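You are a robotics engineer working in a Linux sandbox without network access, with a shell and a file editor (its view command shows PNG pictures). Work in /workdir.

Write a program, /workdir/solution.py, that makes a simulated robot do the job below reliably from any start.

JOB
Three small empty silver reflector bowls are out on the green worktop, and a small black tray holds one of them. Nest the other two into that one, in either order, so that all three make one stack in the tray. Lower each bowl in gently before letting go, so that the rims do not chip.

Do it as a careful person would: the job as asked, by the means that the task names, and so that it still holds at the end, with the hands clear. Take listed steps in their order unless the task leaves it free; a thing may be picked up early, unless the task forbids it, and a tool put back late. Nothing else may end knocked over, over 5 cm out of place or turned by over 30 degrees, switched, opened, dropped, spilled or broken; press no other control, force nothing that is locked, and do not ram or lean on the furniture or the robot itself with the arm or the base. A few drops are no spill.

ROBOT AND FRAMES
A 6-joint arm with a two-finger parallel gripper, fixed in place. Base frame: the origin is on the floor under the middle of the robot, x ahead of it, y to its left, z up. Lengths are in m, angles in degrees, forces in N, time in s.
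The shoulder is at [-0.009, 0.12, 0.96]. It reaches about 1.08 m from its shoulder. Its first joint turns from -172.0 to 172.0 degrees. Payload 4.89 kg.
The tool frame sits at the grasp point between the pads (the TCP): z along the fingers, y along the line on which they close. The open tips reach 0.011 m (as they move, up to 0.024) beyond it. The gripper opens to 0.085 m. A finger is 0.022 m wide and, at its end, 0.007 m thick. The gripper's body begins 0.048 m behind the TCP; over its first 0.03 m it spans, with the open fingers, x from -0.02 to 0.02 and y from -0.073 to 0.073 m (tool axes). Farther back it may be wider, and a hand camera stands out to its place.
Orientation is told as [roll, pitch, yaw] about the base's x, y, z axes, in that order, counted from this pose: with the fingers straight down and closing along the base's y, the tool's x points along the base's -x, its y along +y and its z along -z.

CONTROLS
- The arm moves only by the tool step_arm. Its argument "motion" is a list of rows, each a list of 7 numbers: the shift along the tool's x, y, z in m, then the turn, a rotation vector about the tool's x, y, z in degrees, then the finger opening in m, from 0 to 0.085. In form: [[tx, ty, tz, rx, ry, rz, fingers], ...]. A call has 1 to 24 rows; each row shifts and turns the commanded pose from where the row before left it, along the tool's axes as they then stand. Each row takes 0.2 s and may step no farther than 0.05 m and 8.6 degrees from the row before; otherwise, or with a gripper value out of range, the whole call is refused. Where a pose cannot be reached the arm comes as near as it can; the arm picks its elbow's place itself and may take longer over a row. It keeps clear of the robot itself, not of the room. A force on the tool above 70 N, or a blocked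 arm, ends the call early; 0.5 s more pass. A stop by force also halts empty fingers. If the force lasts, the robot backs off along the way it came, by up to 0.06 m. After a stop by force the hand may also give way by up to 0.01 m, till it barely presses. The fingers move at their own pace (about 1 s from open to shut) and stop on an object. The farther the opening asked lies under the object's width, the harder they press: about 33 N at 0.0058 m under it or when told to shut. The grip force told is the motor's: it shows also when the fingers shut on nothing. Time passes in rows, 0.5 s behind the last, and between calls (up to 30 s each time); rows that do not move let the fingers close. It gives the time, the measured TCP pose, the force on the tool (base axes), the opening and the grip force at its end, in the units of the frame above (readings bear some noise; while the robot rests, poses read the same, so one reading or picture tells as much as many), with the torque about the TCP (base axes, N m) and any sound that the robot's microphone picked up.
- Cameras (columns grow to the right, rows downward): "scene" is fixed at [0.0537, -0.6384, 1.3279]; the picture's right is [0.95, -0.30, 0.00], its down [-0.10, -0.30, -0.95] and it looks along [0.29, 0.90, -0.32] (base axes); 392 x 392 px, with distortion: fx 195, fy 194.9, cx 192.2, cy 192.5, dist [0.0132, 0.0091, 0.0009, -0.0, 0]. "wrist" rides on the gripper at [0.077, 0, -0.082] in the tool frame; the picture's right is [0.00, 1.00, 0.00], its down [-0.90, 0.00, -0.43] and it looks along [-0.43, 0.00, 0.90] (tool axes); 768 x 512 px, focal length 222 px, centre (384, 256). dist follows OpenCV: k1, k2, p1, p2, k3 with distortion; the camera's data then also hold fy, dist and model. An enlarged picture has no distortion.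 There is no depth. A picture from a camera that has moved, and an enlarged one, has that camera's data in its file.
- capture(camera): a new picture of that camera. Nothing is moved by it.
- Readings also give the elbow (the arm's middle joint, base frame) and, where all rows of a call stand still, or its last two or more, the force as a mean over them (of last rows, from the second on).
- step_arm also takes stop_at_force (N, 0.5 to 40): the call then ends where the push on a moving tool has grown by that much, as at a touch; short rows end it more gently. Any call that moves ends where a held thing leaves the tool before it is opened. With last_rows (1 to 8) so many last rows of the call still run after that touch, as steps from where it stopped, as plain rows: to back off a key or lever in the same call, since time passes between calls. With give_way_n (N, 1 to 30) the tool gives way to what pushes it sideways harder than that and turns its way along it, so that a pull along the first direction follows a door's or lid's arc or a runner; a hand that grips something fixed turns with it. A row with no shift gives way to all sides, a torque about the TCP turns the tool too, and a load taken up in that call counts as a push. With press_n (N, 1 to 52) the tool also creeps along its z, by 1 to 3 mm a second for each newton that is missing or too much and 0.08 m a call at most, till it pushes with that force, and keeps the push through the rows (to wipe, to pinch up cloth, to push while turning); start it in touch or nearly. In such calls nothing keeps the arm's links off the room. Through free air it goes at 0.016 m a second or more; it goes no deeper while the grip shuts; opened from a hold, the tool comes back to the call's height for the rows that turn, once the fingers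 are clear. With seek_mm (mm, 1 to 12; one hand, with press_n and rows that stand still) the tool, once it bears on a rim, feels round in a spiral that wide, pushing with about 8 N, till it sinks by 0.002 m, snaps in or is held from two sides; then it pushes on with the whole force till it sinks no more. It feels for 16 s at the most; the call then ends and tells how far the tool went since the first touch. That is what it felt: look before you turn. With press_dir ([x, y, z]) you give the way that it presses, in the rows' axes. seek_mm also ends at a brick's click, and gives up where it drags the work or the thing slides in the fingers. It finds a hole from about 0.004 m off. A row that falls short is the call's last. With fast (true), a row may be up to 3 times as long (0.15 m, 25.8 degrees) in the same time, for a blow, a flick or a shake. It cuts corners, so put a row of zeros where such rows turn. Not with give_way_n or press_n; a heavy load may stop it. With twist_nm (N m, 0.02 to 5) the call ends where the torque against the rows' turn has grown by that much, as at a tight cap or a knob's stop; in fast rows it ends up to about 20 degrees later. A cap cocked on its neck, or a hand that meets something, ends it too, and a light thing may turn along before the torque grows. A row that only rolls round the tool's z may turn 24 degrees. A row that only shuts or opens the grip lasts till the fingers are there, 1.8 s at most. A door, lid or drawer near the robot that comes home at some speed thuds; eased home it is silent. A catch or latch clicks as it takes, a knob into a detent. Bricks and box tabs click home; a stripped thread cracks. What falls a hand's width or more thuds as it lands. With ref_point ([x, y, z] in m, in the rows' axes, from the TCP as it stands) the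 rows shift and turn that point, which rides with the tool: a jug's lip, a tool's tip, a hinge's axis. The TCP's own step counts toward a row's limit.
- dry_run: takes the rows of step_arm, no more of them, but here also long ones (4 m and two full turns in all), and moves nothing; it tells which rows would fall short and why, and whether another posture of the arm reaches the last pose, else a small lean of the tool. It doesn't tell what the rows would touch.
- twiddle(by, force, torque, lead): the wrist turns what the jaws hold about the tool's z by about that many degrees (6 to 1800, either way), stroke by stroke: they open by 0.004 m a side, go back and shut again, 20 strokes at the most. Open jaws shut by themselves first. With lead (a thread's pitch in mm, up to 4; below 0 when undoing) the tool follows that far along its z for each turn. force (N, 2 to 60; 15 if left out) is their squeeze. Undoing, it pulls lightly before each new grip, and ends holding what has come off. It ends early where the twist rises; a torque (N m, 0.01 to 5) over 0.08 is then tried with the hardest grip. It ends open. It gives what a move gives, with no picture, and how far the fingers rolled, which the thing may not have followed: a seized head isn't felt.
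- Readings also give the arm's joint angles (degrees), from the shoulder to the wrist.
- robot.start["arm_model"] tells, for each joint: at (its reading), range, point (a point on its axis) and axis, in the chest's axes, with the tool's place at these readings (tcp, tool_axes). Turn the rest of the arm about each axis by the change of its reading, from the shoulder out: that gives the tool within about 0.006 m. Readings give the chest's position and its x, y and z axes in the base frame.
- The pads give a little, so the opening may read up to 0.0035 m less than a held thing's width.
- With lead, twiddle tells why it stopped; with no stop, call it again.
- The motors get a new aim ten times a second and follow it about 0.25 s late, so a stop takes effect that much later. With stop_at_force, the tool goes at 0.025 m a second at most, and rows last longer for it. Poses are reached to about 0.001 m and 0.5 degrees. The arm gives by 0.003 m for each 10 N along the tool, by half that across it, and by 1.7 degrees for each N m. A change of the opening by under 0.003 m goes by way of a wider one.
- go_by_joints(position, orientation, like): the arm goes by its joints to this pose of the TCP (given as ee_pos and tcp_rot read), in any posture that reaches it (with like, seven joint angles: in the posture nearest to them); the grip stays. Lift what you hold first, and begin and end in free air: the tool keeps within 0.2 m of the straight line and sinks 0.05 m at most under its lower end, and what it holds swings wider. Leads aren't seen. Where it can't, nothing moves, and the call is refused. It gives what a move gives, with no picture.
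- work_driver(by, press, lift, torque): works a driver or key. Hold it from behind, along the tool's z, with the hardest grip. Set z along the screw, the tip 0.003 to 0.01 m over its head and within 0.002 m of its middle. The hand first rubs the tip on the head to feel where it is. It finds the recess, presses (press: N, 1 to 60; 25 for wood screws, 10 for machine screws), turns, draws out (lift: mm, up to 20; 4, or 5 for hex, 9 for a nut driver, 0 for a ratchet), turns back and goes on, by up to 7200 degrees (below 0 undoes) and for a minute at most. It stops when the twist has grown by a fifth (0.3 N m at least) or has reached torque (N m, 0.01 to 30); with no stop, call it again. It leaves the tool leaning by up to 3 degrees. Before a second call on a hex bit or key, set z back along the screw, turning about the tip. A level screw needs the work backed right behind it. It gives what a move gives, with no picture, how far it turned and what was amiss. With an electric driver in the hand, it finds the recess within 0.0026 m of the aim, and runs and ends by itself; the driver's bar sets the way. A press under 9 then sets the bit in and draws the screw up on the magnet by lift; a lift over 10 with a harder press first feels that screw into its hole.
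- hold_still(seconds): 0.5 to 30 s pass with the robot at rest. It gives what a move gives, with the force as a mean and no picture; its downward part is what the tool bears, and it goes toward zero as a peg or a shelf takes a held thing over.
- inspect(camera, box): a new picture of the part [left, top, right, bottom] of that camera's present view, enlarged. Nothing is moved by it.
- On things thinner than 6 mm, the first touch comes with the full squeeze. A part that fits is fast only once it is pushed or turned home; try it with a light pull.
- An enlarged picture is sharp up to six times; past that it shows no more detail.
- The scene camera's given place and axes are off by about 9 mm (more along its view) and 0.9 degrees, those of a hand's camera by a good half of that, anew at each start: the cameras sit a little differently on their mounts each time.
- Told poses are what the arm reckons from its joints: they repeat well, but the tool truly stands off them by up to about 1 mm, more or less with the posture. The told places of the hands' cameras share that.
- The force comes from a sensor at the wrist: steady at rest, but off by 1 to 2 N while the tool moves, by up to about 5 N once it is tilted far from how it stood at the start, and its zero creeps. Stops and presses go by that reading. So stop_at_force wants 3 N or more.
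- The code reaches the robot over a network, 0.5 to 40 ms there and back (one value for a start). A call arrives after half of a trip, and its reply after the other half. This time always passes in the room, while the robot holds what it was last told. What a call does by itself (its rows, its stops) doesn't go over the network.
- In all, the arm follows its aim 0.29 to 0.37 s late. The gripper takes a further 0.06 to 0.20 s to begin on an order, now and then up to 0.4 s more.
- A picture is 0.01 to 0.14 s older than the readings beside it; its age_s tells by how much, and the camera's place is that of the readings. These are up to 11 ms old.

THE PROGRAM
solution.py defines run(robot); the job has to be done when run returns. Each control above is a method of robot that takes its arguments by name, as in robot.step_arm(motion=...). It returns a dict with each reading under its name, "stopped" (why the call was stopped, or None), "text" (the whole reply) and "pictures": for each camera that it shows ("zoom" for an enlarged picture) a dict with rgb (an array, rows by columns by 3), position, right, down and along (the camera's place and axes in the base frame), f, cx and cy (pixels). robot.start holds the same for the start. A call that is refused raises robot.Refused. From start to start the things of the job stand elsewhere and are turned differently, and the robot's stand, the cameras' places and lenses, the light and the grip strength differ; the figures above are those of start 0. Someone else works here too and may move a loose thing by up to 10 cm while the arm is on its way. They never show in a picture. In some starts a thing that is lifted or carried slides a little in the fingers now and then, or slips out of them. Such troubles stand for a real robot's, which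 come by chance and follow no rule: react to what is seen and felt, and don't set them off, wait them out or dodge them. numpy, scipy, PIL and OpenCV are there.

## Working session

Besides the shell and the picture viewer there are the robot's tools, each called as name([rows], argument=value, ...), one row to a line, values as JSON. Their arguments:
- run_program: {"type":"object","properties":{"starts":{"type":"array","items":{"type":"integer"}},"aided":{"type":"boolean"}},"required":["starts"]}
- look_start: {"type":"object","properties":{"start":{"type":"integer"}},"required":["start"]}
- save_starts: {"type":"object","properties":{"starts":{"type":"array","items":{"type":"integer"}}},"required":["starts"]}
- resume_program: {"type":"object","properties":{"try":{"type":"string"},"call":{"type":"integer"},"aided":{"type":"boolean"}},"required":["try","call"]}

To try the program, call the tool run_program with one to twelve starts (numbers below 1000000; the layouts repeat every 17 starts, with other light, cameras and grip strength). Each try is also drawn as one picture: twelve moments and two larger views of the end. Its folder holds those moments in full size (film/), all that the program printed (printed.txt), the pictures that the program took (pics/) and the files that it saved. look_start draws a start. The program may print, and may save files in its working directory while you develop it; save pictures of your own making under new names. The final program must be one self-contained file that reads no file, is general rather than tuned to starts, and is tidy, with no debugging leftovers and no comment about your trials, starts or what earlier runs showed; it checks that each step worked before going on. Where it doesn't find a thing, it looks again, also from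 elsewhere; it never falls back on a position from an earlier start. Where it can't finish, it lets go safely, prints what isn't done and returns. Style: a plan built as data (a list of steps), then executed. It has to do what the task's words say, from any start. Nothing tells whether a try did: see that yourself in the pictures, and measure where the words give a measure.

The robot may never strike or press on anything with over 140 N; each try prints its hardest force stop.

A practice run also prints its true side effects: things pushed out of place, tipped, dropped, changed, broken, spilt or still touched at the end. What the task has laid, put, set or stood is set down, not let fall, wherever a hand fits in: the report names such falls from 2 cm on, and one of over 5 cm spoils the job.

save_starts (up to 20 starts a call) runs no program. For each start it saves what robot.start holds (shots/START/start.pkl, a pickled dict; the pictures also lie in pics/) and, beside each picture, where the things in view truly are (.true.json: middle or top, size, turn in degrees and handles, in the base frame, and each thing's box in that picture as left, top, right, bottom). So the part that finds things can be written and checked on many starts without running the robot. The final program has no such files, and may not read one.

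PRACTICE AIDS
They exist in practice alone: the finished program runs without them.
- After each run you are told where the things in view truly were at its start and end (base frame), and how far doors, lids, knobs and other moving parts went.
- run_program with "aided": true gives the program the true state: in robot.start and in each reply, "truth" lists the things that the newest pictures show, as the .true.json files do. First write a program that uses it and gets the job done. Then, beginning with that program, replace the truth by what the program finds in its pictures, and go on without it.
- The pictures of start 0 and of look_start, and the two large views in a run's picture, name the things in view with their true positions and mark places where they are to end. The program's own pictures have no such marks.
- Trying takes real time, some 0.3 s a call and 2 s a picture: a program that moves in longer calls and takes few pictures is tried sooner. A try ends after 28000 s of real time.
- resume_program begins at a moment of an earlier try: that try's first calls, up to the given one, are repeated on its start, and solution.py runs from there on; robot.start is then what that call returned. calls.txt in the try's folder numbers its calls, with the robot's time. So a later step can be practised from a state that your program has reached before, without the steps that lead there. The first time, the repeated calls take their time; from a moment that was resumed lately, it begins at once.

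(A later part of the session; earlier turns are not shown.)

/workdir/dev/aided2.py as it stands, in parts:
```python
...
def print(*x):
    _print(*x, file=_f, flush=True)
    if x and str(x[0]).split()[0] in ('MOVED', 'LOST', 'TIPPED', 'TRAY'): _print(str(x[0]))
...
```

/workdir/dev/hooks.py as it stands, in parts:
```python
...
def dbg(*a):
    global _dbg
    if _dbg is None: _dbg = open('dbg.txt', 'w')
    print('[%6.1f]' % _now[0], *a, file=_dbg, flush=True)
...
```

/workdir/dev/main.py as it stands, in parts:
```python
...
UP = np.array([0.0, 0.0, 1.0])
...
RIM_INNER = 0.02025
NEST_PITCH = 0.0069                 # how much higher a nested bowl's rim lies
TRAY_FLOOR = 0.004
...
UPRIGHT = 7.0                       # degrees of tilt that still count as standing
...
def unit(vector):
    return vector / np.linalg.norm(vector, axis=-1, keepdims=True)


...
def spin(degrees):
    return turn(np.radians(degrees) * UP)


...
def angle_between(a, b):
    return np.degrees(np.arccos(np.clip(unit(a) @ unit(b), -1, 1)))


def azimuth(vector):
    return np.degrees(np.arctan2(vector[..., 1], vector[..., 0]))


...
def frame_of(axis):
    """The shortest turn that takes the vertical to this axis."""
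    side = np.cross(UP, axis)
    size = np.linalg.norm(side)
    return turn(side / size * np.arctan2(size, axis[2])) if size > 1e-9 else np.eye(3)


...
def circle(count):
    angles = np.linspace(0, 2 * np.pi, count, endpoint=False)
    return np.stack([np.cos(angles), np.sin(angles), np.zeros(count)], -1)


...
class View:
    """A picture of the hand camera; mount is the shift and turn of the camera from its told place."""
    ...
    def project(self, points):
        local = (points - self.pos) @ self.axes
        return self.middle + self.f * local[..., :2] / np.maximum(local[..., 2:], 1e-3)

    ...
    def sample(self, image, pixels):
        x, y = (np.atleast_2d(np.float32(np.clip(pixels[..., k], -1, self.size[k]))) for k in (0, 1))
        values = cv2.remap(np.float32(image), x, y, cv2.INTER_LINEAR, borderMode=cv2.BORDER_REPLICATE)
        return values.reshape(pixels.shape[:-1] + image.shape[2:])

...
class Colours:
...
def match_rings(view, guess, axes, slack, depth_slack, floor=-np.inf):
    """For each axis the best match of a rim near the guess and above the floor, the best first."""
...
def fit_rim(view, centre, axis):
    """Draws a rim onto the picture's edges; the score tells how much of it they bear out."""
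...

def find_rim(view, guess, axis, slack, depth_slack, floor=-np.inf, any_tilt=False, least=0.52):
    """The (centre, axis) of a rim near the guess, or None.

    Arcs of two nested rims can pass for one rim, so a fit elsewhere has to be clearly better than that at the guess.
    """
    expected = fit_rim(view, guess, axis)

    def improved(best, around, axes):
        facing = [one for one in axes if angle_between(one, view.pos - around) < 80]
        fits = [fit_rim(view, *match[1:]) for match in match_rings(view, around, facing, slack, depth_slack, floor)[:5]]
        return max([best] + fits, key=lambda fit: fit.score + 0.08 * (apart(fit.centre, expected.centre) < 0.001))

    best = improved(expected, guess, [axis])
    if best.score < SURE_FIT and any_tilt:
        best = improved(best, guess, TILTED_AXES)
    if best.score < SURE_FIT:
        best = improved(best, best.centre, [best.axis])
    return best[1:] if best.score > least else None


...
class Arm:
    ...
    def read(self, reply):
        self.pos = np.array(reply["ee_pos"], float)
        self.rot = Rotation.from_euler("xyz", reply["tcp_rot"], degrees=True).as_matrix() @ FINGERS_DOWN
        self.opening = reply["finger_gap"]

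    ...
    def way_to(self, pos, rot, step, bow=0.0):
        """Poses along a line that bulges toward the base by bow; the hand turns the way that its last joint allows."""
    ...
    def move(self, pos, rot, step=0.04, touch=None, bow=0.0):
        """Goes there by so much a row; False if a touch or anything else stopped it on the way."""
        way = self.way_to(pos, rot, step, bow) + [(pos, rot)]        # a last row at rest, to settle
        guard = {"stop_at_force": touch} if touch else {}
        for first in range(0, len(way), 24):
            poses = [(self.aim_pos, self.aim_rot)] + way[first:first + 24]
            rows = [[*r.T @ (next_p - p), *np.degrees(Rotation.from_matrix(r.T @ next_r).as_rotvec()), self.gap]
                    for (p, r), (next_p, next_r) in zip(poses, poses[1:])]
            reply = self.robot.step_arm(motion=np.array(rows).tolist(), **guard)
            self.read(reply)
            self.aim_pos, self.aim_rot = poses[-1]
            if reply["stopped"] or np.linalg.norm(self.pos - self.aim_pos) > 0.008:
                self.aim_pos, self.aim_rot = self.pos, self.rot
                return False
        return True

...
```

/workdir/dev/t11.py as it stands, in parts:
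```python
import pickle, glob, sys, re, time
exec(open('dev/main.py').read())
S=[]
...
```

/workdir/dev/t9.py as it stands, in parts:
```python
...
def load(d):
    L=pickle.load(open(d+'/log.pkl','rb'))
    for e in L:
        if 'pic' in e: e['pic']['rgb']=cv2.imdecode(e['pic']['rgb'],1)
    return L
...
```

run_program(starts=[500138,500139,500140,500141,500142,500143,500144,500145,500146,500147,500148,500149])

```text
start 500138: the program ran to its end; ended at 139 s after 106 calls; force stops 0; side effects: none; picture: runs/016_start500138/film.png
truly, at the start (base frame, m): reflector middle [0.444, 0.815, 0.773], turned -19.0 degrees; reflector middle [0.65, 0.58, 0.777], turned -45.0 degrees; reflector middle [0.568, 0.536, 0.773], turned -54.0 degrees
truly, at the end (base frame, m): reflector middle [0.65, 0.581, 0.791], turned -24.0 degrees; reflector middle [0.65, 0.581, 0.777], turned -45.0 degrees; reflector middle [0.65, 0.581, 0.784], turned -23.0 degrees; bit box middle [0.65, 0.58, 0.771], turned -45.0 degrees; green-ringed torch middle [0.813, 0.722, 0.783], turned -47.0 degrees; unscrewed torch middle [0.735, 0.792, 0.783], turned -44.0 degrees; yellow-ringed torch middle [0.873, 0.661, 0.783], turned 138.0 degrees; yellow-ringed torch switch middle [0.887, 0.678, 0.804], slid to -0.0 (shut 0.0, open 0.005); unscrewed torch middle [0.675, 0.852, 0.783], turned -49.0 degrees; lens ring middle [0.871, 0.777, 0.791], turned -47.0 degrees; lens ring middle [0.927, 0.721, 0.791], turned 138.0 degrees; unscrewed torch middle [0.615, 0.912, 0.783], turned -41.0 degrees; wiping cloth middle [0.97, 0.526, 0.761], its own corners [[0.874, 0.523, 0.761], [0.969, 0.439, 0.763], [1.059, 0.525, 0.764], [0.965, 0.61, 0.762]], 100% lying open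; lens ring middle [0.781, 0.966, 0.767], turned -45.0 degrees
truly, parts that move: yellow-ringed torch plug slider slides from 0 (shut) to 16 (open) mm: 0 at the start, 0 to 0 on the way, 0 at the end; yellow-ringed torch switch slides from 0 (shut) to 5 (open) mm: -0 at the start, -0 to -0 on the way, -0 at the end; torch plug slider slides from 0 (shut) to 16 (open) mm: 0 at the start, 0 to 0 on the way, 0 at the end; green-ringed torch plug slider slides from 0 (shut) to 16 (open) mm: 0 at the start, 0 to 0 on the way, 0 at the end; tester power switch turns from -12 (shut) to 12 (open) degrees: -12 at the start, -12 to -12 on the way, -12 at the end
Could not carry bowl 2 to the tray: slipped.
All 3 bowls are nested in the tray.

start 500139: the program ran to its end; ended at 89 s after 85 calls; force stops 0; side effects: none; picture: runs/016_start500139/film.png
truly, at the start (base frame, m): reflector middle [0.567, 0.642, 0.773], turned -81.0 degrees; reflector middle [0.651, 0.58, 0.777], turned -45.0 degrees; reflector middle [0.61, 0.454, 0.773], turned -158.0 degrees; bit box middle [0.651, 0.58, 0.771], turned -45.0 degrees
truly, at the end (base frame, m): reflector middle [0.65, 0.579, 0.783], turned -89.0 degrees; reflector middle [0.65, 0.579, 0.777], turned -44.0 degrees; reflector middle [0.65, 0.579, 0.791], turned -162.0 degrees; bit box middle [0.651, 0.58, 0.771], turned -45.0 degrees; green-ringed torch middle [0.813, 0.721, 0.783], turned -47.0 degrees; unscrewed torch middle [0.735, 0.792, 0.783], turned -44.0 degrees; yellow-ringed torch middle [0.873, 0.661, 0.783], turned 138.0 degrees; yellow-ringed torch switch middle [0.888, 0.677, 0.804], slid to -0.0 (shut 0.0, open 0.005); unscrewed torch middle [0.675, 0.852, 0.783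], turned -49.0 degrees; lens ring middle [0.872, 0.776, 0.791], turned -47.0 degrees; lens ring middle [0.927, 0.721, 0.791], turned 138.0 degrees; unscrewed torch middle [0.615, 0.912, 0.783], turned -41.0 degrees; wiping cloth middle [0.97, 0.525, 0.761], its own corners [[0.874, 0.522, 0.761], [0.969, 0.439, 0.763], [1.059, 0.525, 0.764], [0.966, 0.609, 0.762]], 100% lying open
truly, parts that move: yellow-ringed torch plug slider slides from 0 (shut) to 16 (open) mm: 0 at the start, 0 to 0 on the way, 0 at the end; yellow-ringed torch switch slides from 0 (shut) to 5 (open) mm: -0 at the start, -0 to -0 on the way, -0 at the end; green-ringed torch plug slider slides from 0 (shut) to 16 (open) mm: 0 at the start, 0 to 0 on the way, 0 at the end
Could not set the fingers round bowl 3: the bowl is no longer there.
All 3 bowls are nested in the tray.

start 500140: the program ran to its end; ended at 96 s after 93 calls; force stops 0; side effects: none; picture: runs/016_start500140/film.png
truly, at the start (base frame, m): reflector middle [0.472, 0.8, 0.773], turned -2.0 degrees; reflector middle [0.686, 0.544, 0.777], turned -45.0 degrees; reflector middle [0.748, 0.356, 0.773], turned 65.0 degrees
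truly, at the end (base frame, m): reflector middle [0.686, 0.544, 0.791], turned -22.0 degrees; reflector middle [0.686, 0.544, 0.777], turned -46.0 degrees; reflector middle [0.686, 0.544, 0.784], turned 71.0 degrees; bit box middle [0.686, 0.544, 0.771], turned -45.0 degrees; green-ringed torch middle [0.848, 0.686, 0.783], turned -47.0 degrees; unscrewed torch middle [0.771, 0.757, 0.783], turned -44.0 degrees; yellow-ringed torch middle [0.909, 0.626, 0.783], turned 138.0 degrees; yellow-ringed torch switch middle [0.923, 0.642, 0.804], slid to -0.0 (shut 0.0, open 0.005); unscrewed torch middle [0.711, 0.817, 0.783], turned -49.0 degrees; lens ring middle [0.907, 0.741, 0.791], turned -47.0 degrees; lens ring middle [0.962, 0.685, 0.791], turned 138.0 degrees; unscrewed torch middle [0.65, 0.877, 0.783], turned -41.0 degrees; wiping cloth middle [1.006, 0.49, 0.761], its own corners [[0.909, 0.487, 0.761], [1.005, 0.404, 0.763], [1.095, 0.49, 0.764], [1.001, 0.574, 0.762]], 100% lying open; lens ring middle [0.817, 0.93, 0.767], turned -45.0 degrees
truly, parts that move: yellow-ringed torch plug slider slides from 0 (shut) to 16 (open) mm: 0 at the start, 0 to 0 on the way, 0 at the end; yellow-ringed torch switch slides from 0 (shut) to 5 (open) mm: -0 at the start, -0 to -0 on the way, -0 at the end; green-ringed torch plug slider slides from 0 (shut) to 16 (open) mm: 0 at the start, 0 to 0 on the way, 0 at the end; torch plug slider slides from 0 (shut) to 16 (open) mm: 0 at the start, 0 to 0 on the way, 0 at the end; tester power switch turns from -12 (shut) to 12 (open) degrees: -12 at the start, -12 to -12 on the way, -12 at the end
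Could not set the fingers round bowl 3: the bowl is no longer there.
All 3 bowls are nested in the tray.

start 500141: the program ran to its end; ended at 98 s after 98 calls; force stops 0; side effects: none; picture: runs/016_start500141/film.png
truly, at the start (base frame, m): reflector middle [0.424, 0.715, 0.773], turned 70.0 degrees; reflector middle [0.686, 0.544, 0.777], turned -45.0 degrees; reflector middle [0.766, 0.384, 0.773], turned 3.0 degrees
truly, at the end (base frame, m): reflector middle [0.686, 0.545, 0.791], turned 71.0 degrees; reflector middle [0.686, 0.545, 0.777], turned -45.0 degrees; reflector middle [0.686, 0.545, 0.784], turned -22.0 degrees; bit box middle [0.686, 0.544, 0.771], turned -45.0 degrees; green-ringed torch middle [0.848, 0.686, 0.783], turned -47.0 degrees; unscrewed torch middle [0.771, 0.757, 0.783], turned -44.0 degrees; yellow-ringed torch middle [0.909, 0.626, 0.783], turned 138.0 degrees; yellow-ringed torch switch middle [0.923, 0.642, 0.804], slid to -0.0 (shut 0.0, open 0.005); unscrewed torch middle [0.711, 0.817, 0.783], turned -49.0 degrees; lens ring middle [0.907, 0.741, 0.791], turned -47.0 degrees; lens ring middle [0.962, 0.685, 0.791], turned 138.0 degrees; unscrewed torch middle [0.65, 0.877, 0.783], turned -41.0 degrees; wiping cloth middle [1.006, 0.49, 0.761], its own corners [[0.909, 0.487, 0.761], [1.005, 0.404, 0.763], [1.095, 0.49, 0.764], [1.001, 0.574, 0.762]], 100% lying open; lens ring middle [0.817, 0.93, 0.767], turned -45.0 degrees
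truly, parts that move: yellow-ringed torch plug slider slides from 0 (shut) to 16 (open) mm: 0 at the start, 0 to 0 on the way, 0 at the end; yellow-ringed torch switch slides from 0 (shut) to 5 (open) mm: -0 at the start, -0 to -0 on the way, -0 at the end; tester power switch turns from -12 (shut) to 12 (open) degrees: -12 at the start, -12 to -12 on the way, -12 at the end; green-ringed torch plug slider slides from 0 (shut) to 16 (open) mm: 0 at the start, 0 to 0 on the way, 0 at the end; torch plug slider slides from 0 (shut) to 16 (open) mm: 0 at the start, 0 to 0 on the way, 0 at the end
Could not carry bowl 2 to the tray: the arm was stopped on its way.
All 3 bowls are nested in the tray.

start 500142: the program ran to its end; ended at 145 s after 109 calls; force stops 0; side effects: none; picture: runs/016_start500142/film.png
truly, at the start (base frame, m): reflector middle [0.686, 0.544, 0.777], turned -45.0 degrees; reflector middle [0.722, 0.361, 0.773], turned -57.0 degrees
truly, at the end (base frame, m): reflector middle [0.686, 0.544, 0.791], turned 163.0 degrees; reflector middle [0.686, 0.544, 0.777], turned -45.0 degrees; reflector middle [0.686, 0.544, 0.783], turned -45.0 degrees; bit box middle [0.686, 0.544, 0.771], turned -45.0 degrees; green-ringed torch middle [0.848, 0.686, 0.783], turned -47.0 degrees; unscrewed torch middle [0.771, 0.757, 0.783], turned -44.0 degrees; yellow-ringed torch middle [0.909, 0.626, 0.783], turned 138.0 degrees; yellow-ringed torch switch middle [0.923, 0.642, 0.804], slid to -0.0 (shut 0.0, open 0.005); unscrewed torch middle [0.711, 0.817, 0.783], turned -49.0 degrees; lens ring middle [0.907, 0.741, 0.791], turned -47.0 degrees; lens ring middle [0.962, 0.685, 0.791], turned 138.0 degrees; unscrewed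 torch middle [0.65, 0.877, 0.783], turned -41.0 degrees; wiping cloth middle [1.006, 0.49, 0.761], its own corners [[0.909, 0.487, 0.761], [1.005, 0.404, 0.763], [1.095, 0.49, 0.764], [1.001, 0.574, 0.762]], 100% lying open
truly, parts that move: yellow-ringed torch plug slider slides from 0 (shut) to 16 (open) mm: 0 at the start, 0 to 0 on the way, 0 at the end; yellow-ringed torch switch slides from 0 (shut) to 5 (open) mm: -0 at the start, -0 to -0 on the way, -0 at the end; green-ringed torch plug slider slides from 0 (shut) to 16 (open) mm: 0 at the start, 0 to 0 on the way, 0 at the end; torch plug slider slides from 0 (shut) to 16 (open) mm: 0 at the start, 0 to 0 on the way, 0 at the end; tester power switch turns from -12 (shut) to 12 (open) degrees: -12 at the start, -12 to -12 on the way, -12 at the end
Could not carry bowl 3 to the tray: slipped.
All 3 bowls are nested in the tray.

start 500143: the program ran to its end; ended at 111 s after 114 calls; force stops 0; side effects: none; picture: runs/016_start500143/film.png
truly, at the start (base frame, m): reflector middle [0.622, 0.68, 0.773], turned -88.0 degrees; reflector middle [0.686, 0.615, 0.777], turned -45.0 degrees; reflector middle [0.895, 0.499, 0.773], turned -104.0 degrees
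truly, at the end (base frame, m): reflector middle [0.687, 0.616, 0.784], turned -68.0 degrees; reflector middle [0.687, 0.616, 0.777], turned -44.0 degrees; reflector middle [0.687, 0.616, 0.791], turned -106.0 degrees; bit box middle [0.686, 0.615, 0.771], turned -45.0 degrees; green-ringed torch middle [0.848, 0.757, 0.783], turned -47.0 degrees; unscrewed torch middle [0.771, 0.827, 0.783], turned -44.0 degrees; yellow-ringed torch middle [0.909, 0.696, 0.783], turned 138.0 degrees; unscrewed torch middle [0.711, 0.887, 0.783], turned -49.0 degrees; lens ring middle [0.907, 0.812, 0.791], turned -47.0 degrees; unscrewed torch middle [0.65, 0.947, 0.783], turned -41.0 degrees; wiping cloth middle [1.006, 0.561, 0.761], its own corners [[0.909, 0.558, 0.761], [1.005, 0.474, 0.763], [1.095, 0.56, 0.764], [1.001, 0.645, 0.762]], 100% lying open
truly, parts that move: yellow-ringed torch plug slider slides from 0 (shut) to 16 (open) mm: 0 at the start, 0 to 0 on the way, 0 at the end; tester power switch turns from -12 (shut) to 12 (open) degrees: -12 at the start, -12 to -12 on the way, -12 at the end; yellow-ringed torch switch slides from 0 (shut) to 5 (open) mm: -0 at the start, -0 to -0 on the way, -0 at the end; green-ringed torch plug slider slides from 0 (shut) to 16 (open) mm: 0 at the start, 0 to 0 on the way, 0 at the end
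Could not carry bowl 3 to the tray: the arm was stopped on its way.
All 3 bowls are nested in the tray.

start 500144: the program ran to its end; ended at 439 s after 362 calls; force stops 0; side effects: none; picture: runs/016_start500144/film.png
truly, at the start (base frame, m): reflector middle [0.5, 0.825, 0.773], turned -15.0 degrees; reflector middle [0.686, 0.615, 0.777], turned -45.0 degrees; reflector middle [0.778, 0.402, 0.773], turned -75.0 degrees
truly, at the end (base frame, m): reflector middle [0.687, 0.615, 0.791], turned 154.0 degrees; reflector middle [0.687, 0.615, 0.777], turned -45.0 degrees; reflector middle [0.687, 0.615, 0.784], turned -60.0 degrees; bit box middle [0.686, 0.615, 0.771], turned -45.0 degrees; green-ringed torch middle [0.848, 0.757, 0.783], turned -47.0 degrees; unscrewed torch middle [0.771, 0.827, 0.783], turned -44.0 degrees; yellow-ringed torch middle [0.909, 0.696, 0.783], turned 138.0 degrees; yellow-ringed torch switch middle [0.923, 0.713, 0.804], slid to -0.0 (shut 0.0, open 0.005); unscrewed torch middle [0.711, 0.887, 0.783], turned -49.0 degrees; lens ring middle [0.907, 0.812, 0.791], turned -47.0 degrees; lens ring middle [0.962, 0.756, 0.791], turned 138.0 degrees; unscrewed torch middle [0.65, 0.947, 0.783], turned -41.0 degrees; wiping cloth middle [1.006, 0.561, 0.761], its own corners [[0.909, 0.558, 0.761], [1.005, 0.474, 0.763], [1.095, 0.56, 0.764], [1.001, 0.645, 0.762]], 100% lying open; lens ring middle [0.817, 1.001, 0.767], turned -45.0 degrees
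truly, parts that move: yellow-ringed torch switch slides from 0 (shut) to 5 (open) mm: -0 at the start, -0 to -0 on the way, -0 at the end; green-ringed torch plug slider slides from 0 (shut) to 16 (open) mm: 0 at the start, 0 to 0 on the way, 0 at the end; yellow-ringed torch plug slider slides from 0 (shut) to 16 (open) mm: 0 at the start, 0 to 0 on the way, 0 at the end; torch plug slider slides from 0 (shut) to 16 (open) mm: 0 at the start, 0 to 0 on the way, 0 at the end
Could not carry bowl 3 to the tray: slipped.
Could not set the fingers round bowl 3: the bowl is no longer there.
Could not set the fingers round bowl 3: the bowl is no longer there.
Could not set the fingers round bowl 3: the bowl is no longer there.
Could not set the fingers round bowl 3: the bowl is no longer there.
Could not find bowl 3: the arm was stopped on its way.
Could not lift bowl 3: the bowl lies badly in the fingers.
All 3 bowls are nested in the tray.

start 500145: the program ran to its end; ended at 82 s after 86 calls; force stops 0; side effects: none; picture: runs/016_start500145/film.png
truly, at the start (base frame, m): reflector middle [0.746, 0.586, 0.773], turned 121.0 degrees; reflector middle [0.651, 0.58, 0.777], turned -45.0 degrees; reflector middle [0.555, 0.561, 0.773], turned 161.0 degrees
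truly, at the end (base frame, m): reflector middle [0.65, 0.58, 0.791], turned 124.0 degrees; reflector middle [0.65, 0.58, 0.777], turned -44.0 degrees; reflector middle [0.65, 0.58, 0.784], turned -175.0 degrees; bit box middle [0.651, 0.58, 0.771], turned -45.0 degrees; green-ringed torch middle [0.813, 0.721, 0.783], turned -47.0 degrees; unscrewed torch middle [0.735, 0.792, 0.783], turned -44.0 degrees; yellow-ringed torch middle [0.873, 0.661, 0.783], turned 138.0 degrees; unscrewed torch middle [0.675, 0.852, 0.783], turned -49.0 degrees; unscrewed torch middle [0.615, 0.912, 0.783], turned -41.0 degrees; wiping cloth middle [0.97, 0.525, 0.761], its own corners [[0.874, 0.522, 0.761], [0.969, 0.439, 0.763], [1.059, 0.525, 0.764], [0.966, 0.609, 0.762]], 100% lying open
truly, parts that move: yellow-ringed torch plug slider slides from 0 (shut) to 16 (open) mm: 0 at the start, 0 to 0 on the way, 0 at the end; green-ringed torch plug slider slides from 0 (shut) to 16 (open) mm: 0 at the start, 0 to 0 on the way, 0 at the end; yellow-ringed torch switch slides from 0 (shut) to 5 (open) mm: -0 at the start, -0 to -0 on the way, -0 at the end
Could not set the fingers round bowl 2: the bowl is no longer there.
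All 3 bowls are nested in the tray.

start 500146: the program ran to its end; ended at 117 s after 88 calls; force stops 0; side effects: none; picture: runs/016_start500146/film.png
truly, at the start (base frame, m): reflector middle [0.439, 0.934, 0.773], turned 121.0 degrees; reflector middle [0.615, 0.615, 0.777], turned -45.0 degrees; reflector middle [0.665, 0.472, 0.773], turned -176.0 degrees; bit box middle [0.615, 0.615, 0.771], turned -45.0 degrees
truly, at the end (base frame, m): reflector middle [0.439, 0.934, 0.773], turned 121.0 degrees; reflector middle [0.615, 0.614, 0.777], turned -46.0 degrees; reflector middle [0.611, 0.65, 0.795], turned -154.0 degrees; bit box middle [0.615, 0.615, 0.771], turned -45.0 degrees; torch plug slider middle [0.657, 0.784, 0.766], slid to 0.0 (shut 0.0, open 0.016); yellow-ringed torch plug slider middle [0.795, 0.65, 0.789], slid to 0.0 (shut 0.0, open 0.016); green-ringed torch middle [0.777, 0.757, 0.783], turned -47.0 degrees; unscrewed torch middle [0.7, 0.828, 0.783], turned -44.0 degrees; yellow-ringed torch middle [0.838, 0.697, 0.783], turned 138.0 degrees; yellow-ringed torch switch middle [0.852, 0.713, 0.804], slid to -0.0 (shut 0.0, open 0.005); unscrewed torch middle [0.64, 0.888, 0.783], turned -49.0 degrees; lens ring middle [0.836, 0.812, 0.791], turned -47.0 degrees; lens ring middle [0.891, 0.757, 0.791], turned 138.0 degrees; unscrewed torch middle [0.579, 0.948, 0.783], turned -41.0 degrees; wiping cloth middle [0.935, 0.561, 0.761], its own corners [[0.838, 0.558, 0.761], [0.934, 0.475, 0.763], [1.024, 0.561, 0.764], [0.93, 0.645, 0.762]], 100% lying open; lens ring middle [0.746, 1.001, 0.767], turned -45.0 degrees
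truly, parts that move: yellow-ringed torch plug slider slides from 0 (shut) to 16 (open) mm: 0 at the start, 0 to 0 on the way, 0 at the end; green-ringed torch plug slider slides from 0 (shut) to 16 (open) mm: 0 at the start, 0 to 0 on the way, 0 at the end; torch plug slider slides from 0 (shut) to 16 (open) mm: 0 at the start, 0 to 0 on the way, 0 at the end; yellow-ringed torch switch slides from 0 (shut) to 5 (open) mm: -0 at the start, -0 to -0 on the way, -0 at the end
Could not lower bowl 2 into the stack: slipped.
Could not set the fingers round bowl 2: the bowl is no longer there.
Could not set the fingers round bowl 2: the bowl is no longer there.
Could not set the fingers round bowl 2: the bowl is no longer there.
Could not set the fingers round bowl 2: the bowl is no longer there.
Could not set the fingers round bowl 2: the bowl is no longer there.
Not done: 2 of the loose bowls are not nested in the tray.

start 500147: the program ran to its end; ended at 151 s after 128 calls; force stops 0; side effects: none; picture: runs/016_start500147/film.png
truly, at the start (base frame, m): reflector middle [0.481, 0.666, 0.773], turned -169.0 degrees; reflector middle [0.615, 0.544, 0.777], turned -45.0 degrees; reflector middle [0.622, 0.378, 0.773], turned 66.0 degrees
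truly, at the end (base frame, m): reflector middle [0.615, 0.544, 0.791], turned -169.0 degrees; reflector middle [0.615, 0.544, 0.777], turned -43.0 degrees; reflector middle [0.615, 0.544, 0.784], turned 96.0 degrees; bit box middle [0.615, 0.545, 0.771], turned -45.0 degrees; green-ringed torch middle [0.777, 0.686, 0.783], turned -47.0 degrees; unscrewed torch middle [0.7, 0.757, 0.783], turned -44.0 degrees; yellow-ringed torch middle [0.838, 0.626, 0.783], turned 138.0 degrees; unscrewed torch middle [0.64, 0.817, 0.783], turned -49.0 degrees; lens ring middle [0.836, 0.741, 0.791], turned -47.0 degrees; lens ring middle [0.892, 0.685, 0.791], turned 138.0 degrees; unscrewed torch middle [0.58, 0.877, 0.783], turned -41.0 degrees; wiping cloth middle [0.935, 0.49, 0.761], its own corners [[0.839, 0.487, 0.761], [0.934, 0.404, 0.763], [1.024, 0.49, 0.764], [0.93, 0.574, 0.762]], 100% lying open; lens ring middle [0.746, 0.93, 0.767], turned -45.0 degrees
truly, parts that move: yellow-ringed torch plug slider slides from 0 (shut) to 16 (open) mm: 0 at the start, 0 to 0 on the way, 0 at the end; yellow-ringed torch switch slides from 0 (shut) to 5 (open) mm: -0 at the start, -0 to -0 on the way, -0 at the end; green-ringed torch plug slider slides from 0 (shut) to 16 (open) mm: 0 at the start, 0 to 0 on the way, 0 at the end; tester power switch turns from -12 (shut) to 12 (open) degrees: -12 at the start, -12 to -12 on the way, -12 at the end
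Could not carry bowl 2 to the tray: the arm was stopped on its way.
Could not lift bowl 2: the bowl lies badly in the fingers.
All 3 bowls are nested in the tray.

start 500148: the program ran to its end; ended at 177 s after 135 calls; force stops 0; side effects: none; picture: runs/016_start500148/film.png
truly, at the start (base frame, m): reflector middle [0.593, 0.535, 0.773], turned 65.0 degrees; reflector middle [0.651, 0.58, 0.777], turned -45.0 degrees; reflector middle [0.692, 0.648, 0.773], turned 56.0 degrees
truly, at the end (base frame, m): reflector middle [0.651, 0.578, 0.783], turned 89.0 degrees; reflector middle [0.651, 0.578, 0.777], turned -46.0 degrees; reflector middle [0.651, 0.578, 0.791], turned 32.0 degrees; bit box middle [0.652, 0.579, 0.771], turned -45.0 degrees; green-ringed torch middle [0.813, 0.721, 0.783], turned -47.0 degrees; unscrewed torch middle [0.735, 0.792, 0.783], turned -44.0 degrees; yellow-ringed torch middle [0.873, 0.661, 0.783], turned 138.0 degrees; unscrewed torch middle [0.675, 0.852, 0.783], turned -49.0 degrees; lens ring middle [0.872, 0.776, 0.791], turned -47.0 degrees; lens ring middle [0.927, 0.721, 0.791], turned 138.0 degrees; unscrewed torch middle [0.615, 0.912, 0.783], turned -41.0 degrees; wiping cloth middle [0.97, 0.525, 0.761], its own corners [[0.874, 0.522, 0.761], [0.969, 0.439, 0.763], [1.059, 0.525, 0.764], [0.966, 0.609, 0.762]], 100% lying open; lens ring middle [0.781, 0.965, 0.767], turned -45.0 degrees
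truly, parts that move: green-ringed torch plug slider slides from 0 (shut) to 16 (open) mm: 0 at the start, 0 to 0 on the way, 0 at the end; torch plug slider slides from 0 (shut) to 16 (open) mm: 0 at the start, 0 to 0 on the way, 0 at the end; yellow-ringed torch plug slider slides from 0 (shut) to 16 (open) mm: 0 at the start, 0 to 0 on the way, 0 at the end; tester power switch turns from -12 (shut) to 12 (open) degrees: -12 at the start, -12 to -12 on the way, -12 at the end
Could not lower bowl 3 into the stack: slipped.
Could not grip bowl 3: the bowl is not in the hand.
Could not set the fingers round bowl 3: the bowl is no longer there.
Could not lift bowl 3: the bowl did not come up.
All 3 bowls are nested in the tray.

start 500149: the program ran to its end; ended at 94 s after 89 calls; force stops 0; side effects: none; picture: runs/016_start500149/film.png
truly, at the start (base frame, m): reflector middle [0.532, 0.807, 0.773], turned -119.0 degrees; reflector middle [0.651, 0.651, 0.777], turned -45.0 degrees; reflector middle [0.727, 0.492, 0.773], turned -14.0 degrees
truly, at the end (base frame, m): reflector middle [0.652, 0.652, 0.79], turned -132.0 degrees; reflector middle [0.652, 0.652, 0.777], turned -43.0 degrees; reflector middle [0.652, 0.652, 0.783], turned 3.0 degrees; bit box middle [0.651, 0.651, 0.771], turned -45.0 degrees; green-ringed torch middle [0.813, 0.792, 0.783], turned -47.0 degrees; unscrewed torch middle [0.735, 0.863, 0.783], turned -44.0 degrees; yellow-ringed torch middle [0.873, 0.732, 0.783], turned 138.0 degrees; unscrewed torch middle [0.675, 0.923, 0.783], turned -49.0 degrees; lens ring middle [0.872, 0.847, 0.791], turned -47.0 degrees; lens ring middle [0.927, 0.792, 0.791], turned 138.0 degrees; unscrewed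 torch middle [0.615, 0.983, 0.783], turned -41.0 degrees; wiping cloth middle [0.97, 0.596, 0.761], its own corners [[0.874, 0.593, 0.761], [0.969, 0.51, 0.763], [1.059, 0.596, 0.764], [0.966, 0.68, 0.762]], 100% lying open; lens ring middle [0.781, 1.036, 0.767], turned -45.0 degrees
truly, parts that move: yellow-ringed torch plug slider slides from 0 (shut) to 16 (open) mm: 0 at the start, 0 to 0 on the way, 0 at the end; yellow-ringed torch switch slides from 0 (shut) to 5 (open) mm: -0 at the start, -0 to -0 on the way, -0 at the end; torch plug slider slides from 0 (shut) to 16 (open) mm: 0 at the start, 0 to 0 on the way, 0 at the end; green-ringed torch plug slider slides from 0 (shut) to 16 (open) mm: 0 at the start, 0 to 0 on the way, 0 at the end
Could not set the fingers round bowl 2: the bowl is no longer there.
All 3 bowls are nested in the tray.
```

```bash
cd /workdir
for s in 500146 500144; do echo == $s; awk '/INJECT/{f=1} f' runs/016_start$s/dbg.txt | awk '/STEP find bowl/{g=1} /STEP count/{g=0} g' | grep "GRASP\|SETBACK\|sight\|rim NO\|out of reach\|stopped in\|inspect" | sed 's/array//; s/cpu.*//' | cut -c1-135 | grep -v "tilt 0\.[0-9] az.*True" > /tmp/$s.txt; done; head -34 /tmp/500146.txt; grep -n "GRASP" -B2 -A7 /tmp/500144.txt | grep -v inspect | head -40; grep "out of reach\|stopped in" runs/016_start500144/dbg.txt | grep -v "as much as\|changed by" | cut -c1-300
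```

```text
== 500146
== 500144
[  45.2]    #46 inspect [338, 199, 434, 288]
[  45.2]   sight [0.6213 0.6596 0.7864] -> (([0.6141, 0.649 , 0.8057]), 'tilt 57.2 az -151', False) 
[  45.2]   GRASP swivel -3 lean 44 
[  53.0]    #48 inspect [331, 193, 469, 272]
[  53.0]       rim NO 0.15 [0.09, 0.15, 0.15]
[  53.0]   sight [0.6141 0.649  0.8057] -> None 
[  53.0] SETBACK the bowl is no longer there
[  57.7]    #55 inspect [346, 196, 443, 285]
[  57.7]   sight [0.6201 0.661  0.7864] -> (([0.6141, 0.6488, 0.8064]), 'tilt 55.5 az -148', False) 
[  57.7]   GRASP swivel -29 lean 42 
[  66.0]    #57 inspect [325, 196, 460, 272]
[  66.0]       rim NO 0.16 [0.1, 0.16, 0.15]
[  66.0]   sight [0.6141 0.6488 0.8064] -> None 
[  66.0] SETBACK the bowl is no longer there
[  71.3]    #64 inspect [346, 196, 442, 285]
[  71.3]   sight [0.6201 0.6608 0.7864] -> (([0.6139, 0.6489, 0.8064]), 'tilt 55.1 az -148', False) 
[  71.3]   GRASP swivel -2 lean 42 
[  79.1]    #66 inspect [330, 193, 468, 272]
[  79.1]       rim NO 0.11 [0.07, 0.11, 0.1]
[  79.1]   sight [0.6139 0.6489 0.8064] -> None 
[  79.1] SETBACK the bowl is no longer there
[  83.9]    #73 inspect [342, 195, 438, 285]
[  83.9]   sight [0.6229 0.6579 0.7864] -> (([0.6144, 0.6488, 0.8064]), 'tilt 55.5 az -148', False) 
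[  83.9]   GRASP swivel 151 lean 42 
[  97.7]    #77 inspect [337, 249, 453, 370]
[  97.7]       rim NO 0.39 [0.17, 0.35, 0.39]
[  97.7]   sight [0.6144 0.6488 0.8064] -> None 
[  97.7] SETBACK the bowl is no longer there
[ 106.9]    #85 inspect [346, 195, 442, 285]
[ 106.9]   sight [0.6204 0.6608 0.7864] -> (([0.6143, 0.6488, 0.8064]), 'tilt 54.8 az -149', False) 
[ 106.9]   GRASP swivel -38 lean 27 
[ 115.3]    #87 inspect [330, 195, 446, 296]
[ 115.3]       rim NO 0.18 [0.16, 0.18, 0.17]
[ 115.3]   sight [0.6143 0.6488 0.8064] -> None 
37-[ 123.3]   sight [0.6369 0.7202 0.7861] -> (([0.6356, 0.7189, 0.7827]), 'tilt 58.0 az -138', False) 
38:[ 123.3]   GRASP swivel -1 lean 44 
40-[ 136.9]       rim NO 0.21 [0.14, 0.21, 0.18]
41-[ 136.9]   sight [0.6356 0.7189 0.7827] -> None 
42-[ 136.9] SETBACK the bowl is no longer there
--
82-[ 179.6]   sight [0.6368 0.7204 0.7861] -> (([0.6366, 0.719 , 0.7801]), 'tilt 58.8 az -137', False) 
83:[ 179.6]   GRASP swivel -20 lean 19 
85-[ 190.7]       rim NO 0.1 [0.09, 0.09, 0.1]
86-[ 190.7]   sight [0.6366 0.719  0.7801] -> None 
87-[ 190.7] SETBACK the bowl is no longer there
--
124-[ 232.2]   sight [0.6365 0.72   0.7861] -> (([0.639 , 0.7167, 0.7725]), 'tilt 58.5 az -134', False) 
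125:[ 232.2]   GRASP swivel -2 lean 10 
127-[ 244.1]       rim NO 0.1 [0.08, 0.09, 0.1]
128-[ 244.1]   sight [0.639  0.7167 0.7725] -> None 
129-[ 244.1] SETBACK the bowl is no longer there
--
169-[ 285.4]   sight [0.6361 0.7202 0.7861] -> (([0.6367, 0.7189, 0.7799]), 'tilt 59.2 az -137', False) 
170:[ 285.4]   GRASP swivel -14 lean 38 
172-[ 297.8]       rim NO 0.19 [0.16, 0.19, 0.19]
173-[ 297.8]   sight [0.6367 0.7189 0.7799] -> None 
174-[ 297.8] SETBACK the bowl is no longer there
--
249-[ 374.9]   sight [0.6352 0.7203 0.7861] -> (([0.6371, 0.7205, 0.7809]), 'tilt 58.3 az 64', False) 
250:[ 374.9]   GRASP swivel -173 lean 12 
252-[ 384.9]   sight [0.6371 0.7205 0.7809] -> (([0.638 , 0.7205, 0.779 ]), 'tilt 60.1 az 64', False) 
254-[ 387.6]   sight [0.638  0.7205 0.779 ] -> (([0.6382, 0.7206, 0.779 ]), 'tilt 60.4 az 64', False) 
256-[ 389.0]   sight [0.6377 0.7209 0.7789] -> (([0.6377, 0.7206, 0.7791]), 'tilt 60.5 az 62', False) 
--
262-[ 413.1]   sight [0.531  0.7449 0.7861] -> (([0.5272, 0.7413, 0.7861]), 'tilt 0.2 az -39', False) 
263:[ 413.1]   GRASP swivel 30 lean 0 
265-[ 415.1]   sight [0.5272 0.7413 0.7861] -> (([0.5274, 0.7412, 0.7856]), 'tilt 0.0 az -162', False) 
267-[ 417.8]   sight [0.5274 0.7412 0.7856] -> (([0.5275, 0.7415, 0.7854]), 'tilt 0.0 az 79', False) 
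269-[ 419.9]   sight [0.5271 0.7415 0.7857] -> (([0.5271, 0.7416, 0.7853]), 'tilt 0.1 az -42', False) 
```

```bash
cd /workdir && grep -B4 "SETBACK the arm was stopped" runs/016_start500144/dbg.txt | cut -c1-330; awk '/INJECT/{f=1} f' runs/016_start500148/dbg.txt | grep "GRASP\|SETBACK\|sight\|rim NO\|HELD\|LEVEL\|step 1 " | sed 's/array//; s/cpu.*//' | cut -c1-135 | head -44; grep -B3 "123.3.*sight" runs/016_start500144/dbg.txt | grep inspect | tail -1; python3 dev/ov.py 016_start500146 46 48
```

```text
[ 328.3]    #279 inspect [205, 313, 253, 342]
[ 328.3]       rim NO 0.07 [0.05, 0.07, 0.07]
[ 328.3]   sight [ 1.112  -0.2491  0.7861] -> None cpu 0.2
[ 334.3]    #280 step 24  [0.1149, 0.7019, 1.0217] [-0.5, -9.4, 85.2] F [-0.2, 0.2, 0.7] gap 0.0559 0.0  
[ 334.3] SETBACK the arm was stopped on its way
[  65.1]    #63 step 1  [0.6572, 0.5943, 0.8494] [0.3, -6.9, 44.7] F [-0.6, 0.2, 0.0] gap 0.0609 0.1  
[  66.5]    #64 step 1  [0.6572, 0.5943, 0.8493] [0.3, -6.9, 44.7] F [-0.4, 0.4, 0.0] gap 0.0408 0.1  
[  66.5] SETBACK slipped
[  67.8]    #65 step 1  [0.6572, 0.5943, 0.8493] [0.3, -6.9, 44.7] F [-0.4, 0.3, 0.1] gap 0.0568 0.0  
[  70.4]   sight [0.662  0.5989 0.787 ] -> (([0.6535, 0.5928, 0.8125]), 'tilt 33.7 az -117', False) 
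[  70.4]   LEVEL 2 rise 7.1 tilt 0.7
[  76.8]   sight [0.6625 0.5988 0.787 ] -> (([0.6532, 0.5936, 0.8127]), 'tilt 18.3 az -163', False) 
[  76.8]   GRASP swivel 30 lean 18 
[  84.6]   sight [0.6532 0.5936 0.8127] -> (([0.649 , 0.5892, 0.8184]), 'tilt 27.4 az -144', False) 
[  86.0]   sight [0.649  0.5892 0.8184] -> (([0.6486, 0.5888, 0.8178]), 'tilt 33.9 az -148', False) 
[  88.4]   sight [0.6486 0.5888 0.8178] -> (([0.6494, 0.5888, 0.8161]), 'tilt 31.4 az -135', False) 
[  89.7]   sight [0.6494 0.5888 0.8161] -> (([0.6494, 0.5887, 0.816 ]), 'tilt 31.4 az -133', False) 
[  91.3]    #81 step 1  [0.6445, 0.5876, 0.8317] [-15.4, -9.7, 76.2] F [-1.4, 0.7, 0.8] gap 0.0408 0.4  
[  91.3] SETBACK the bowl is not in the hand
[  92.6]    #82 step 1  [0.6445, 0.5877, 0.8317] [-15.4, -9.7, 76.2] F [-1.6, 0.7, 0.4] gap 0.0568 0.0  
[  96.2]   sight [0.662  0.5989 0.787 ] -> (([0.6536, 0.5921, 0.8122]), 'tilt 33.6 az -115', False) 
[  96.2]   LEVEL 2 rise 7.1 tilt 0.7
[ 102.7]   sight [0.6645 0.6012 0.787 ] -> (([0.6536, 0.5931, 0.8124]), 'tilt 21.6 az -164', False) 
[ 102.7]   GRASP swivel 1 lean 35 
[ 110.3]       rim NO 0.37 [0.33, 0.34, 0.37]
[ 110.3]   sight [0.6536 0.5931 0.8124] -> None 
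[ 110.3] SETBACK the bowl is no longer there
[ 113.8]   sight [0.662  0.5989 0.787 ] -> (([0.6536, 0.5921, 0.8123]), 'tilt 33.6 az -115', False) 
[ 113.8]   LEVEL 2 rise 7.1 tilt 0.7
[ 120.4]   sight [0.6626 0.5981 0.787 ] -> (([0.6535, 0.5931, 0.8124]), 'tilt 19.5 az -167', False) 
[ 120.4]   GRASP swivel 12 lean 20 
[ 128.0]   sight [0.6535 0.5931 0.8124] -> (([0.6534, 0.5936, 0.8121]), 'tilt 28.2 az 161', False) 
[ 130.6]   sight [0.6534 0.5936 0.8121] -> (([0.6527, 0.5938, 0.8118]), 'tilt 30.9 az 179', True) 
[ 132.1]    #103 step 1  [0.6522, 0.5991, 0.8289] [-14.3, 13.8, 54.9] F [0.4, -0.4, 1.6] gap 0.0423 8.1  
[ 132.1]   sight [0.6534 0.5935 0.8129] -> (([0.6528, 0.5926, 0.8127]), 'tilt 31.3 az -167', True) 
[ 132.1]   HELD [1.  0.1 0.4] tilt 31.3 inhand 36.9
[ 133.5] SETBACK the bowl did not come up
[ 134.8]    #106 step 1  [0.6521, 0.5992, 0.8392] [-14.3, 13.8, 54.9] F [0.5, -0.2, 0.1] gap 0.0564 0.1  
[ 138.0]   sight [0.668  0.5989 0.787 ] -> (([0.6544, 0.592 , 0.8122]), 'tilt 26.7 az -153', True) 
[ 138.0]   LEVEL 2 rise 7.1 tilt 0.7
[ 144.6]   sight [0.6626 0.5981 0.787 ] -> (([0.6551, 0.5913, 0.8124]), 'tilt 30.3 az -113', True) 
[ 144.6]   GRASP swivel 31 lean 44 
[ 153.3]   sight [0.6551 0.5913 0.8124] -> (([0.6553, 0.5918, 0.8126]), 'tilt 30.4 az -113', False) 
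[ 155.8]   sight [0.6553 0.5918 0.8126] -> (([0.6553, 0.5917, 0.8126]), 'tilt 30.3 az -113', True) 
[ 158.0]    #118 step 1  [0.6523, 0.5807, 0.8246] [-5.6, -43.8, 77.7] F [-1.9, 1.9, 0.3] gap 0.0452 20.5  
[ 158.0]   sight [0.6564 0.5918 0.8124] -> (([0.6559, 0.5914, 0.8122]), 'tilt 30.5 az -113', True) 
[ 158.0]   HELD [ 0.4  0.4 -0.2] tilt 30.5 inhand 13.6
[ 159.5]   sight [0.656  0.5915 0.832 ] -> (([0.6561, 0.5917, 0.8317]), 'tilt 30.6 az -113', True) 
[ 159.5]   HELD [0.5 0.3 0.1] tilt 30.6 inhand 13.5
[ 123.3]    #109 inspect [341, 173, 447, 277]
```

View /workdir/dev/m.png

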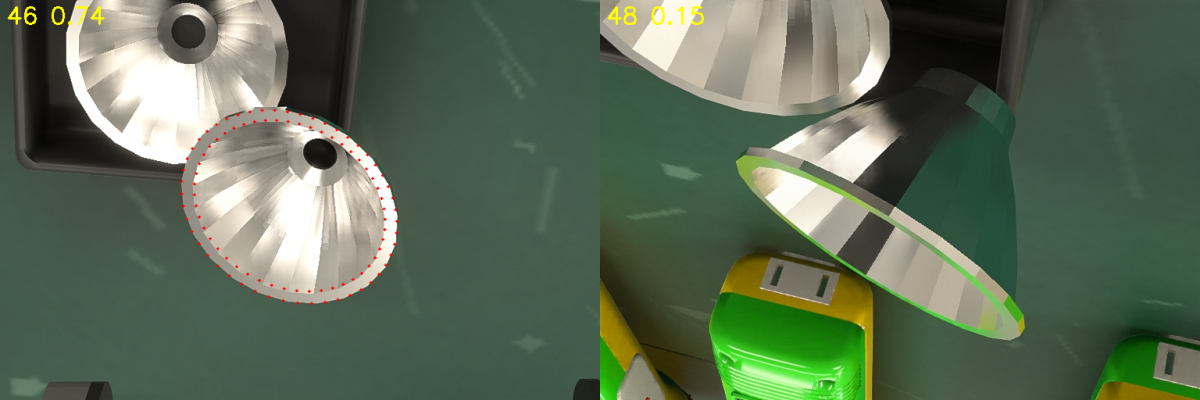

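```bash
cd /workdir && python3 - <<'E'
p='dev/main.py'; s=open(p).read()
def rep(a,b,n=1):
    global s
    assert s.count(a)==n,(s.count(a),a)
    s=s.replace(a,b)
rep("NEST_PITCH = 0.0069 ","CONE_DEPTH = 0.032                  # from the rim to where the bowl's walls would meet\nNEST_PITCH = 0.0069 ")
rep("def find_rim(",'''def facet_score(view, fit):
    """How well the streaks that the facets draw inside a bowl run toward the tip of its cone, up to 1."""
    rings = np.concatenate([circle(120) * RIM_INNER * share for share in np.linspace(0.2, 0.9, 8)])
    pixels = view.project(fit.centre + rings @ frame_of(fit.axis).T)
    to_tip = unit(view.project(fit.centre - CONE_DEPTH * fit.axis) - pixels)
    grey = cv2.GaussianBlur(np.float32(view.rgb).mean(2), (0, 0), 1.5)
    slope = np.stack([view.sample(cv2.Sobel(grey, cv2.CV_32F, *order) / 8, pixels) for order in ((1, 0), (0, 1))], -1)
    power = (slope ** 2).sum(1)
    return np.mean((power - 2 * (slope * to_tip).sum(1) ** 2) / (power + 0.3))


def find_rim(''')
rep('''    return best[1:] if best.score > least else None
''','''    if any_tilt and angle_between(best.axis, UP) > UPRIGHT:
        ray = unit(view.pos - best.centre)                      # mirrored about it, the rim looks the same
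        twin = improved(best._replace(score=0.0), best.centre, [2 * (best.axis @ ray) * ray - best.axis])
        best = max(best, twin, key=lambda fit: fit.score + facet_score(view, fit))
    return best[1:] if best.score > least else None
''')
rep('''        way = self.way_to(pos, rot, step, bow) + [(pos, rot)]        # a last row at rest, to settle
''','''        way = self.way_to(pos, rot, step, bow)
''')
rep('''        for first in range(0, len(way), 24):
            poses = [(self.aim_pos, self.aim_rot)] + way[first:first + 24]
''','''        for first in range(0, len(way), 23):
            part = way[first:first + 23]
            poses = [(self.aim_pos, self.aim_rot), *part, part[-1]]         # a last row at rest, to settle
''')
open(p,'w').write(s)
E
cat > dev/t14.py <<'E'
# twin test on logged tilted sightings
import sys, re, glob, pickle, cv2, numpy as np
sys.path.insert(0,'dev'); import main as M
from multiprocessing import Pool
def work(d):
    log=pickle.load(open(d+'/log.pkl','rb')); t=open(d+'/dbg.txt').read(); out=[]
    mount=[e['mount'] for e in log if 'mount' in e][-1]; pics={e['n']:e['pic'] for e in log if 'pic' in e}; seen=[]
    for m in re.finditer(r"#(\d+) inspect.*\n.*rim OK (\S+) .*\n.*sight \[(.*?)\] -> \(array\(\[(.*?)\]\), 'tilt (\S+) az (\S+?)'.*cpu (\S+)",t):
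        ti,az=float(m.group(5)),float(m.group(6))
        if ti<7 or float(m.group(7))<1 or any(abs(ti-a)<3 and abs(az-b)<6 for a,b in seen): continue
        seen.append((ti,az))
        n=int(m.group(1)); p=dict(pics[n]); p['rgb']=cv2.imdecode(p['rgb'],1); v=M.View(p,mount)
        c=np.array([float(x) for x in m.group(4).split(',')]); ax=M.spin(az)@[np.sin(np.radians(ti)),0,np.cos(np.radians(ti))]
        a=M.fit_rim(v,c,ax); ray=M.unit(v.pos-c); tw=2*(ax@ray)*ray-ax
        ms=M.match_rings(v,c,[tw],0.018,0.03,0.758); b=M.fit_rim(v,*ms[0][1:])
        f=lambda x:'%3.0f/%4.0f s%.2f f%5.2f'%(M.angle_between(x.axis,M.UP),M.azimuth(x.axis),x.score,M.facet_score(v,x))
        out.append('%s %3d view %2.0f | %s | %s %s'%(d[5:].replace('start',''),n,M.angle_between(ax,ray),f(a),f(b),'SWAP' if b.score+M.facet_score(v,b)>a.score+M.facet_score(v,a) else ''))
    return out[:4]
for r in sum(Pool(2).map(work,sorted(sum((glob.glob(a) for a in sys.argv[1:]),[]))),[]): print(r)
E
OMP_NUM_THREADS=1 python3 dev/t14.py 'runs/009_start11*' 'runs/009_start12[125]' 'runs/01[1-6]_*'
```

```text
009_116  43 view 40 |  60/-165 s0.80 f 0.19 |  31/ -44 s0.73 f-0.04 
009_121  83 view 70 |  59/ 128 s0.62 f 0.13 |  82/ -57 s0.69 f 0.06 
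009_122  48 view 73 |  58/ -13 s0.57 f 0.24 |  89/ 169 s0.55 f 0.13 
009_122 164 view 58 |  73/-156 s0.62 f 0.10 |  59/ -17 s0.72 f 0.24 SWAP
009_125  43 view 77 |  58/ -26 s0.53 f 0.08 |  96/ 160 s0.52 f-0.08 
011_124  27 view 50 |  60/ -75 s0.70 f 0.16 |  43/ 134 s0.67 f 0.02 
012_116   6 view 40 |  60/-165 s0.81 f 0.18 |  32/ -45 s0.75 f-0.03 
013_122   6 view 74 |  60/ -14 s0.58 f 0.25 |  89/ 169 s0.56 f 0.14 
014_123  17 view 48 |  60/   3 s0.73 f 0.26 |  38/-151 s0.72 f 0.15 
015_500128  43 view 61 |  63/  27 s0.54 f 0.06 |  58/-148 s0.54 f 0.16 SWAP
015_500128  46 view 42 |  60/-148 s0.77 f 0.25 |  23/  17 s0.67 f 0.08 
015_500130 123 view 44 |  60/  92 s0.67 f 0.11 |  33/-116 s0.49 f-0.05 
015_500133  40 view 57 |  59/ 124 s0.67 f 0.06 |  58/ -78 s0.67 f 0.15 SWAP
015_500133  43 view 47 |  58/ -78 s0.65 f 0.17 |  43/ 139 s0.59 f 0.01 
016_500138  49 view 43 |  60/  94 s0.75 f 0.23 |  25/ -99 s0.70 f 0.09 
016_500142  85 view 44 |  60/ 145 s0.69 f 0.25 |  27/ -38 s0.66 f 0.07 
016_500144 109 view 57 |  58/-138 s0.57 f-0.01 |  58/  64 s0.56 f 0.07 SWAP
016_500144 317 view 57 |  58/  64 s0.55 f 0.08 |  58/-138 s0.57 f-0.01 
016_500146  46 view 37 |  57/-151 s0.74 f-0.01 |  20/ -11 s0.89 f 0.13 SWAP
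016_500147  43 view 73 |  58/ -37 s0.61 f 0.19 |  87/ 151 s0.58 f-0.00 
016_500148  69 view 10 |  34/-117 s0.79 f 0.07 |  22/-149 s0.79 f 0.13 SWAP
016_500148  72 view 12 |  18/-162 s0.80 f 0.10 |  34/-117 s0.80 f 0.06 
016_500148  89 view 12 |  22/-164 s0.83 f 0.05 |  34/-115 s0.82 f 0.09 SWAP
016_500148 110 view  9 |  27/-153 s0.85 f 0.09 |  30/-113 s0.85 f 0.08 
```

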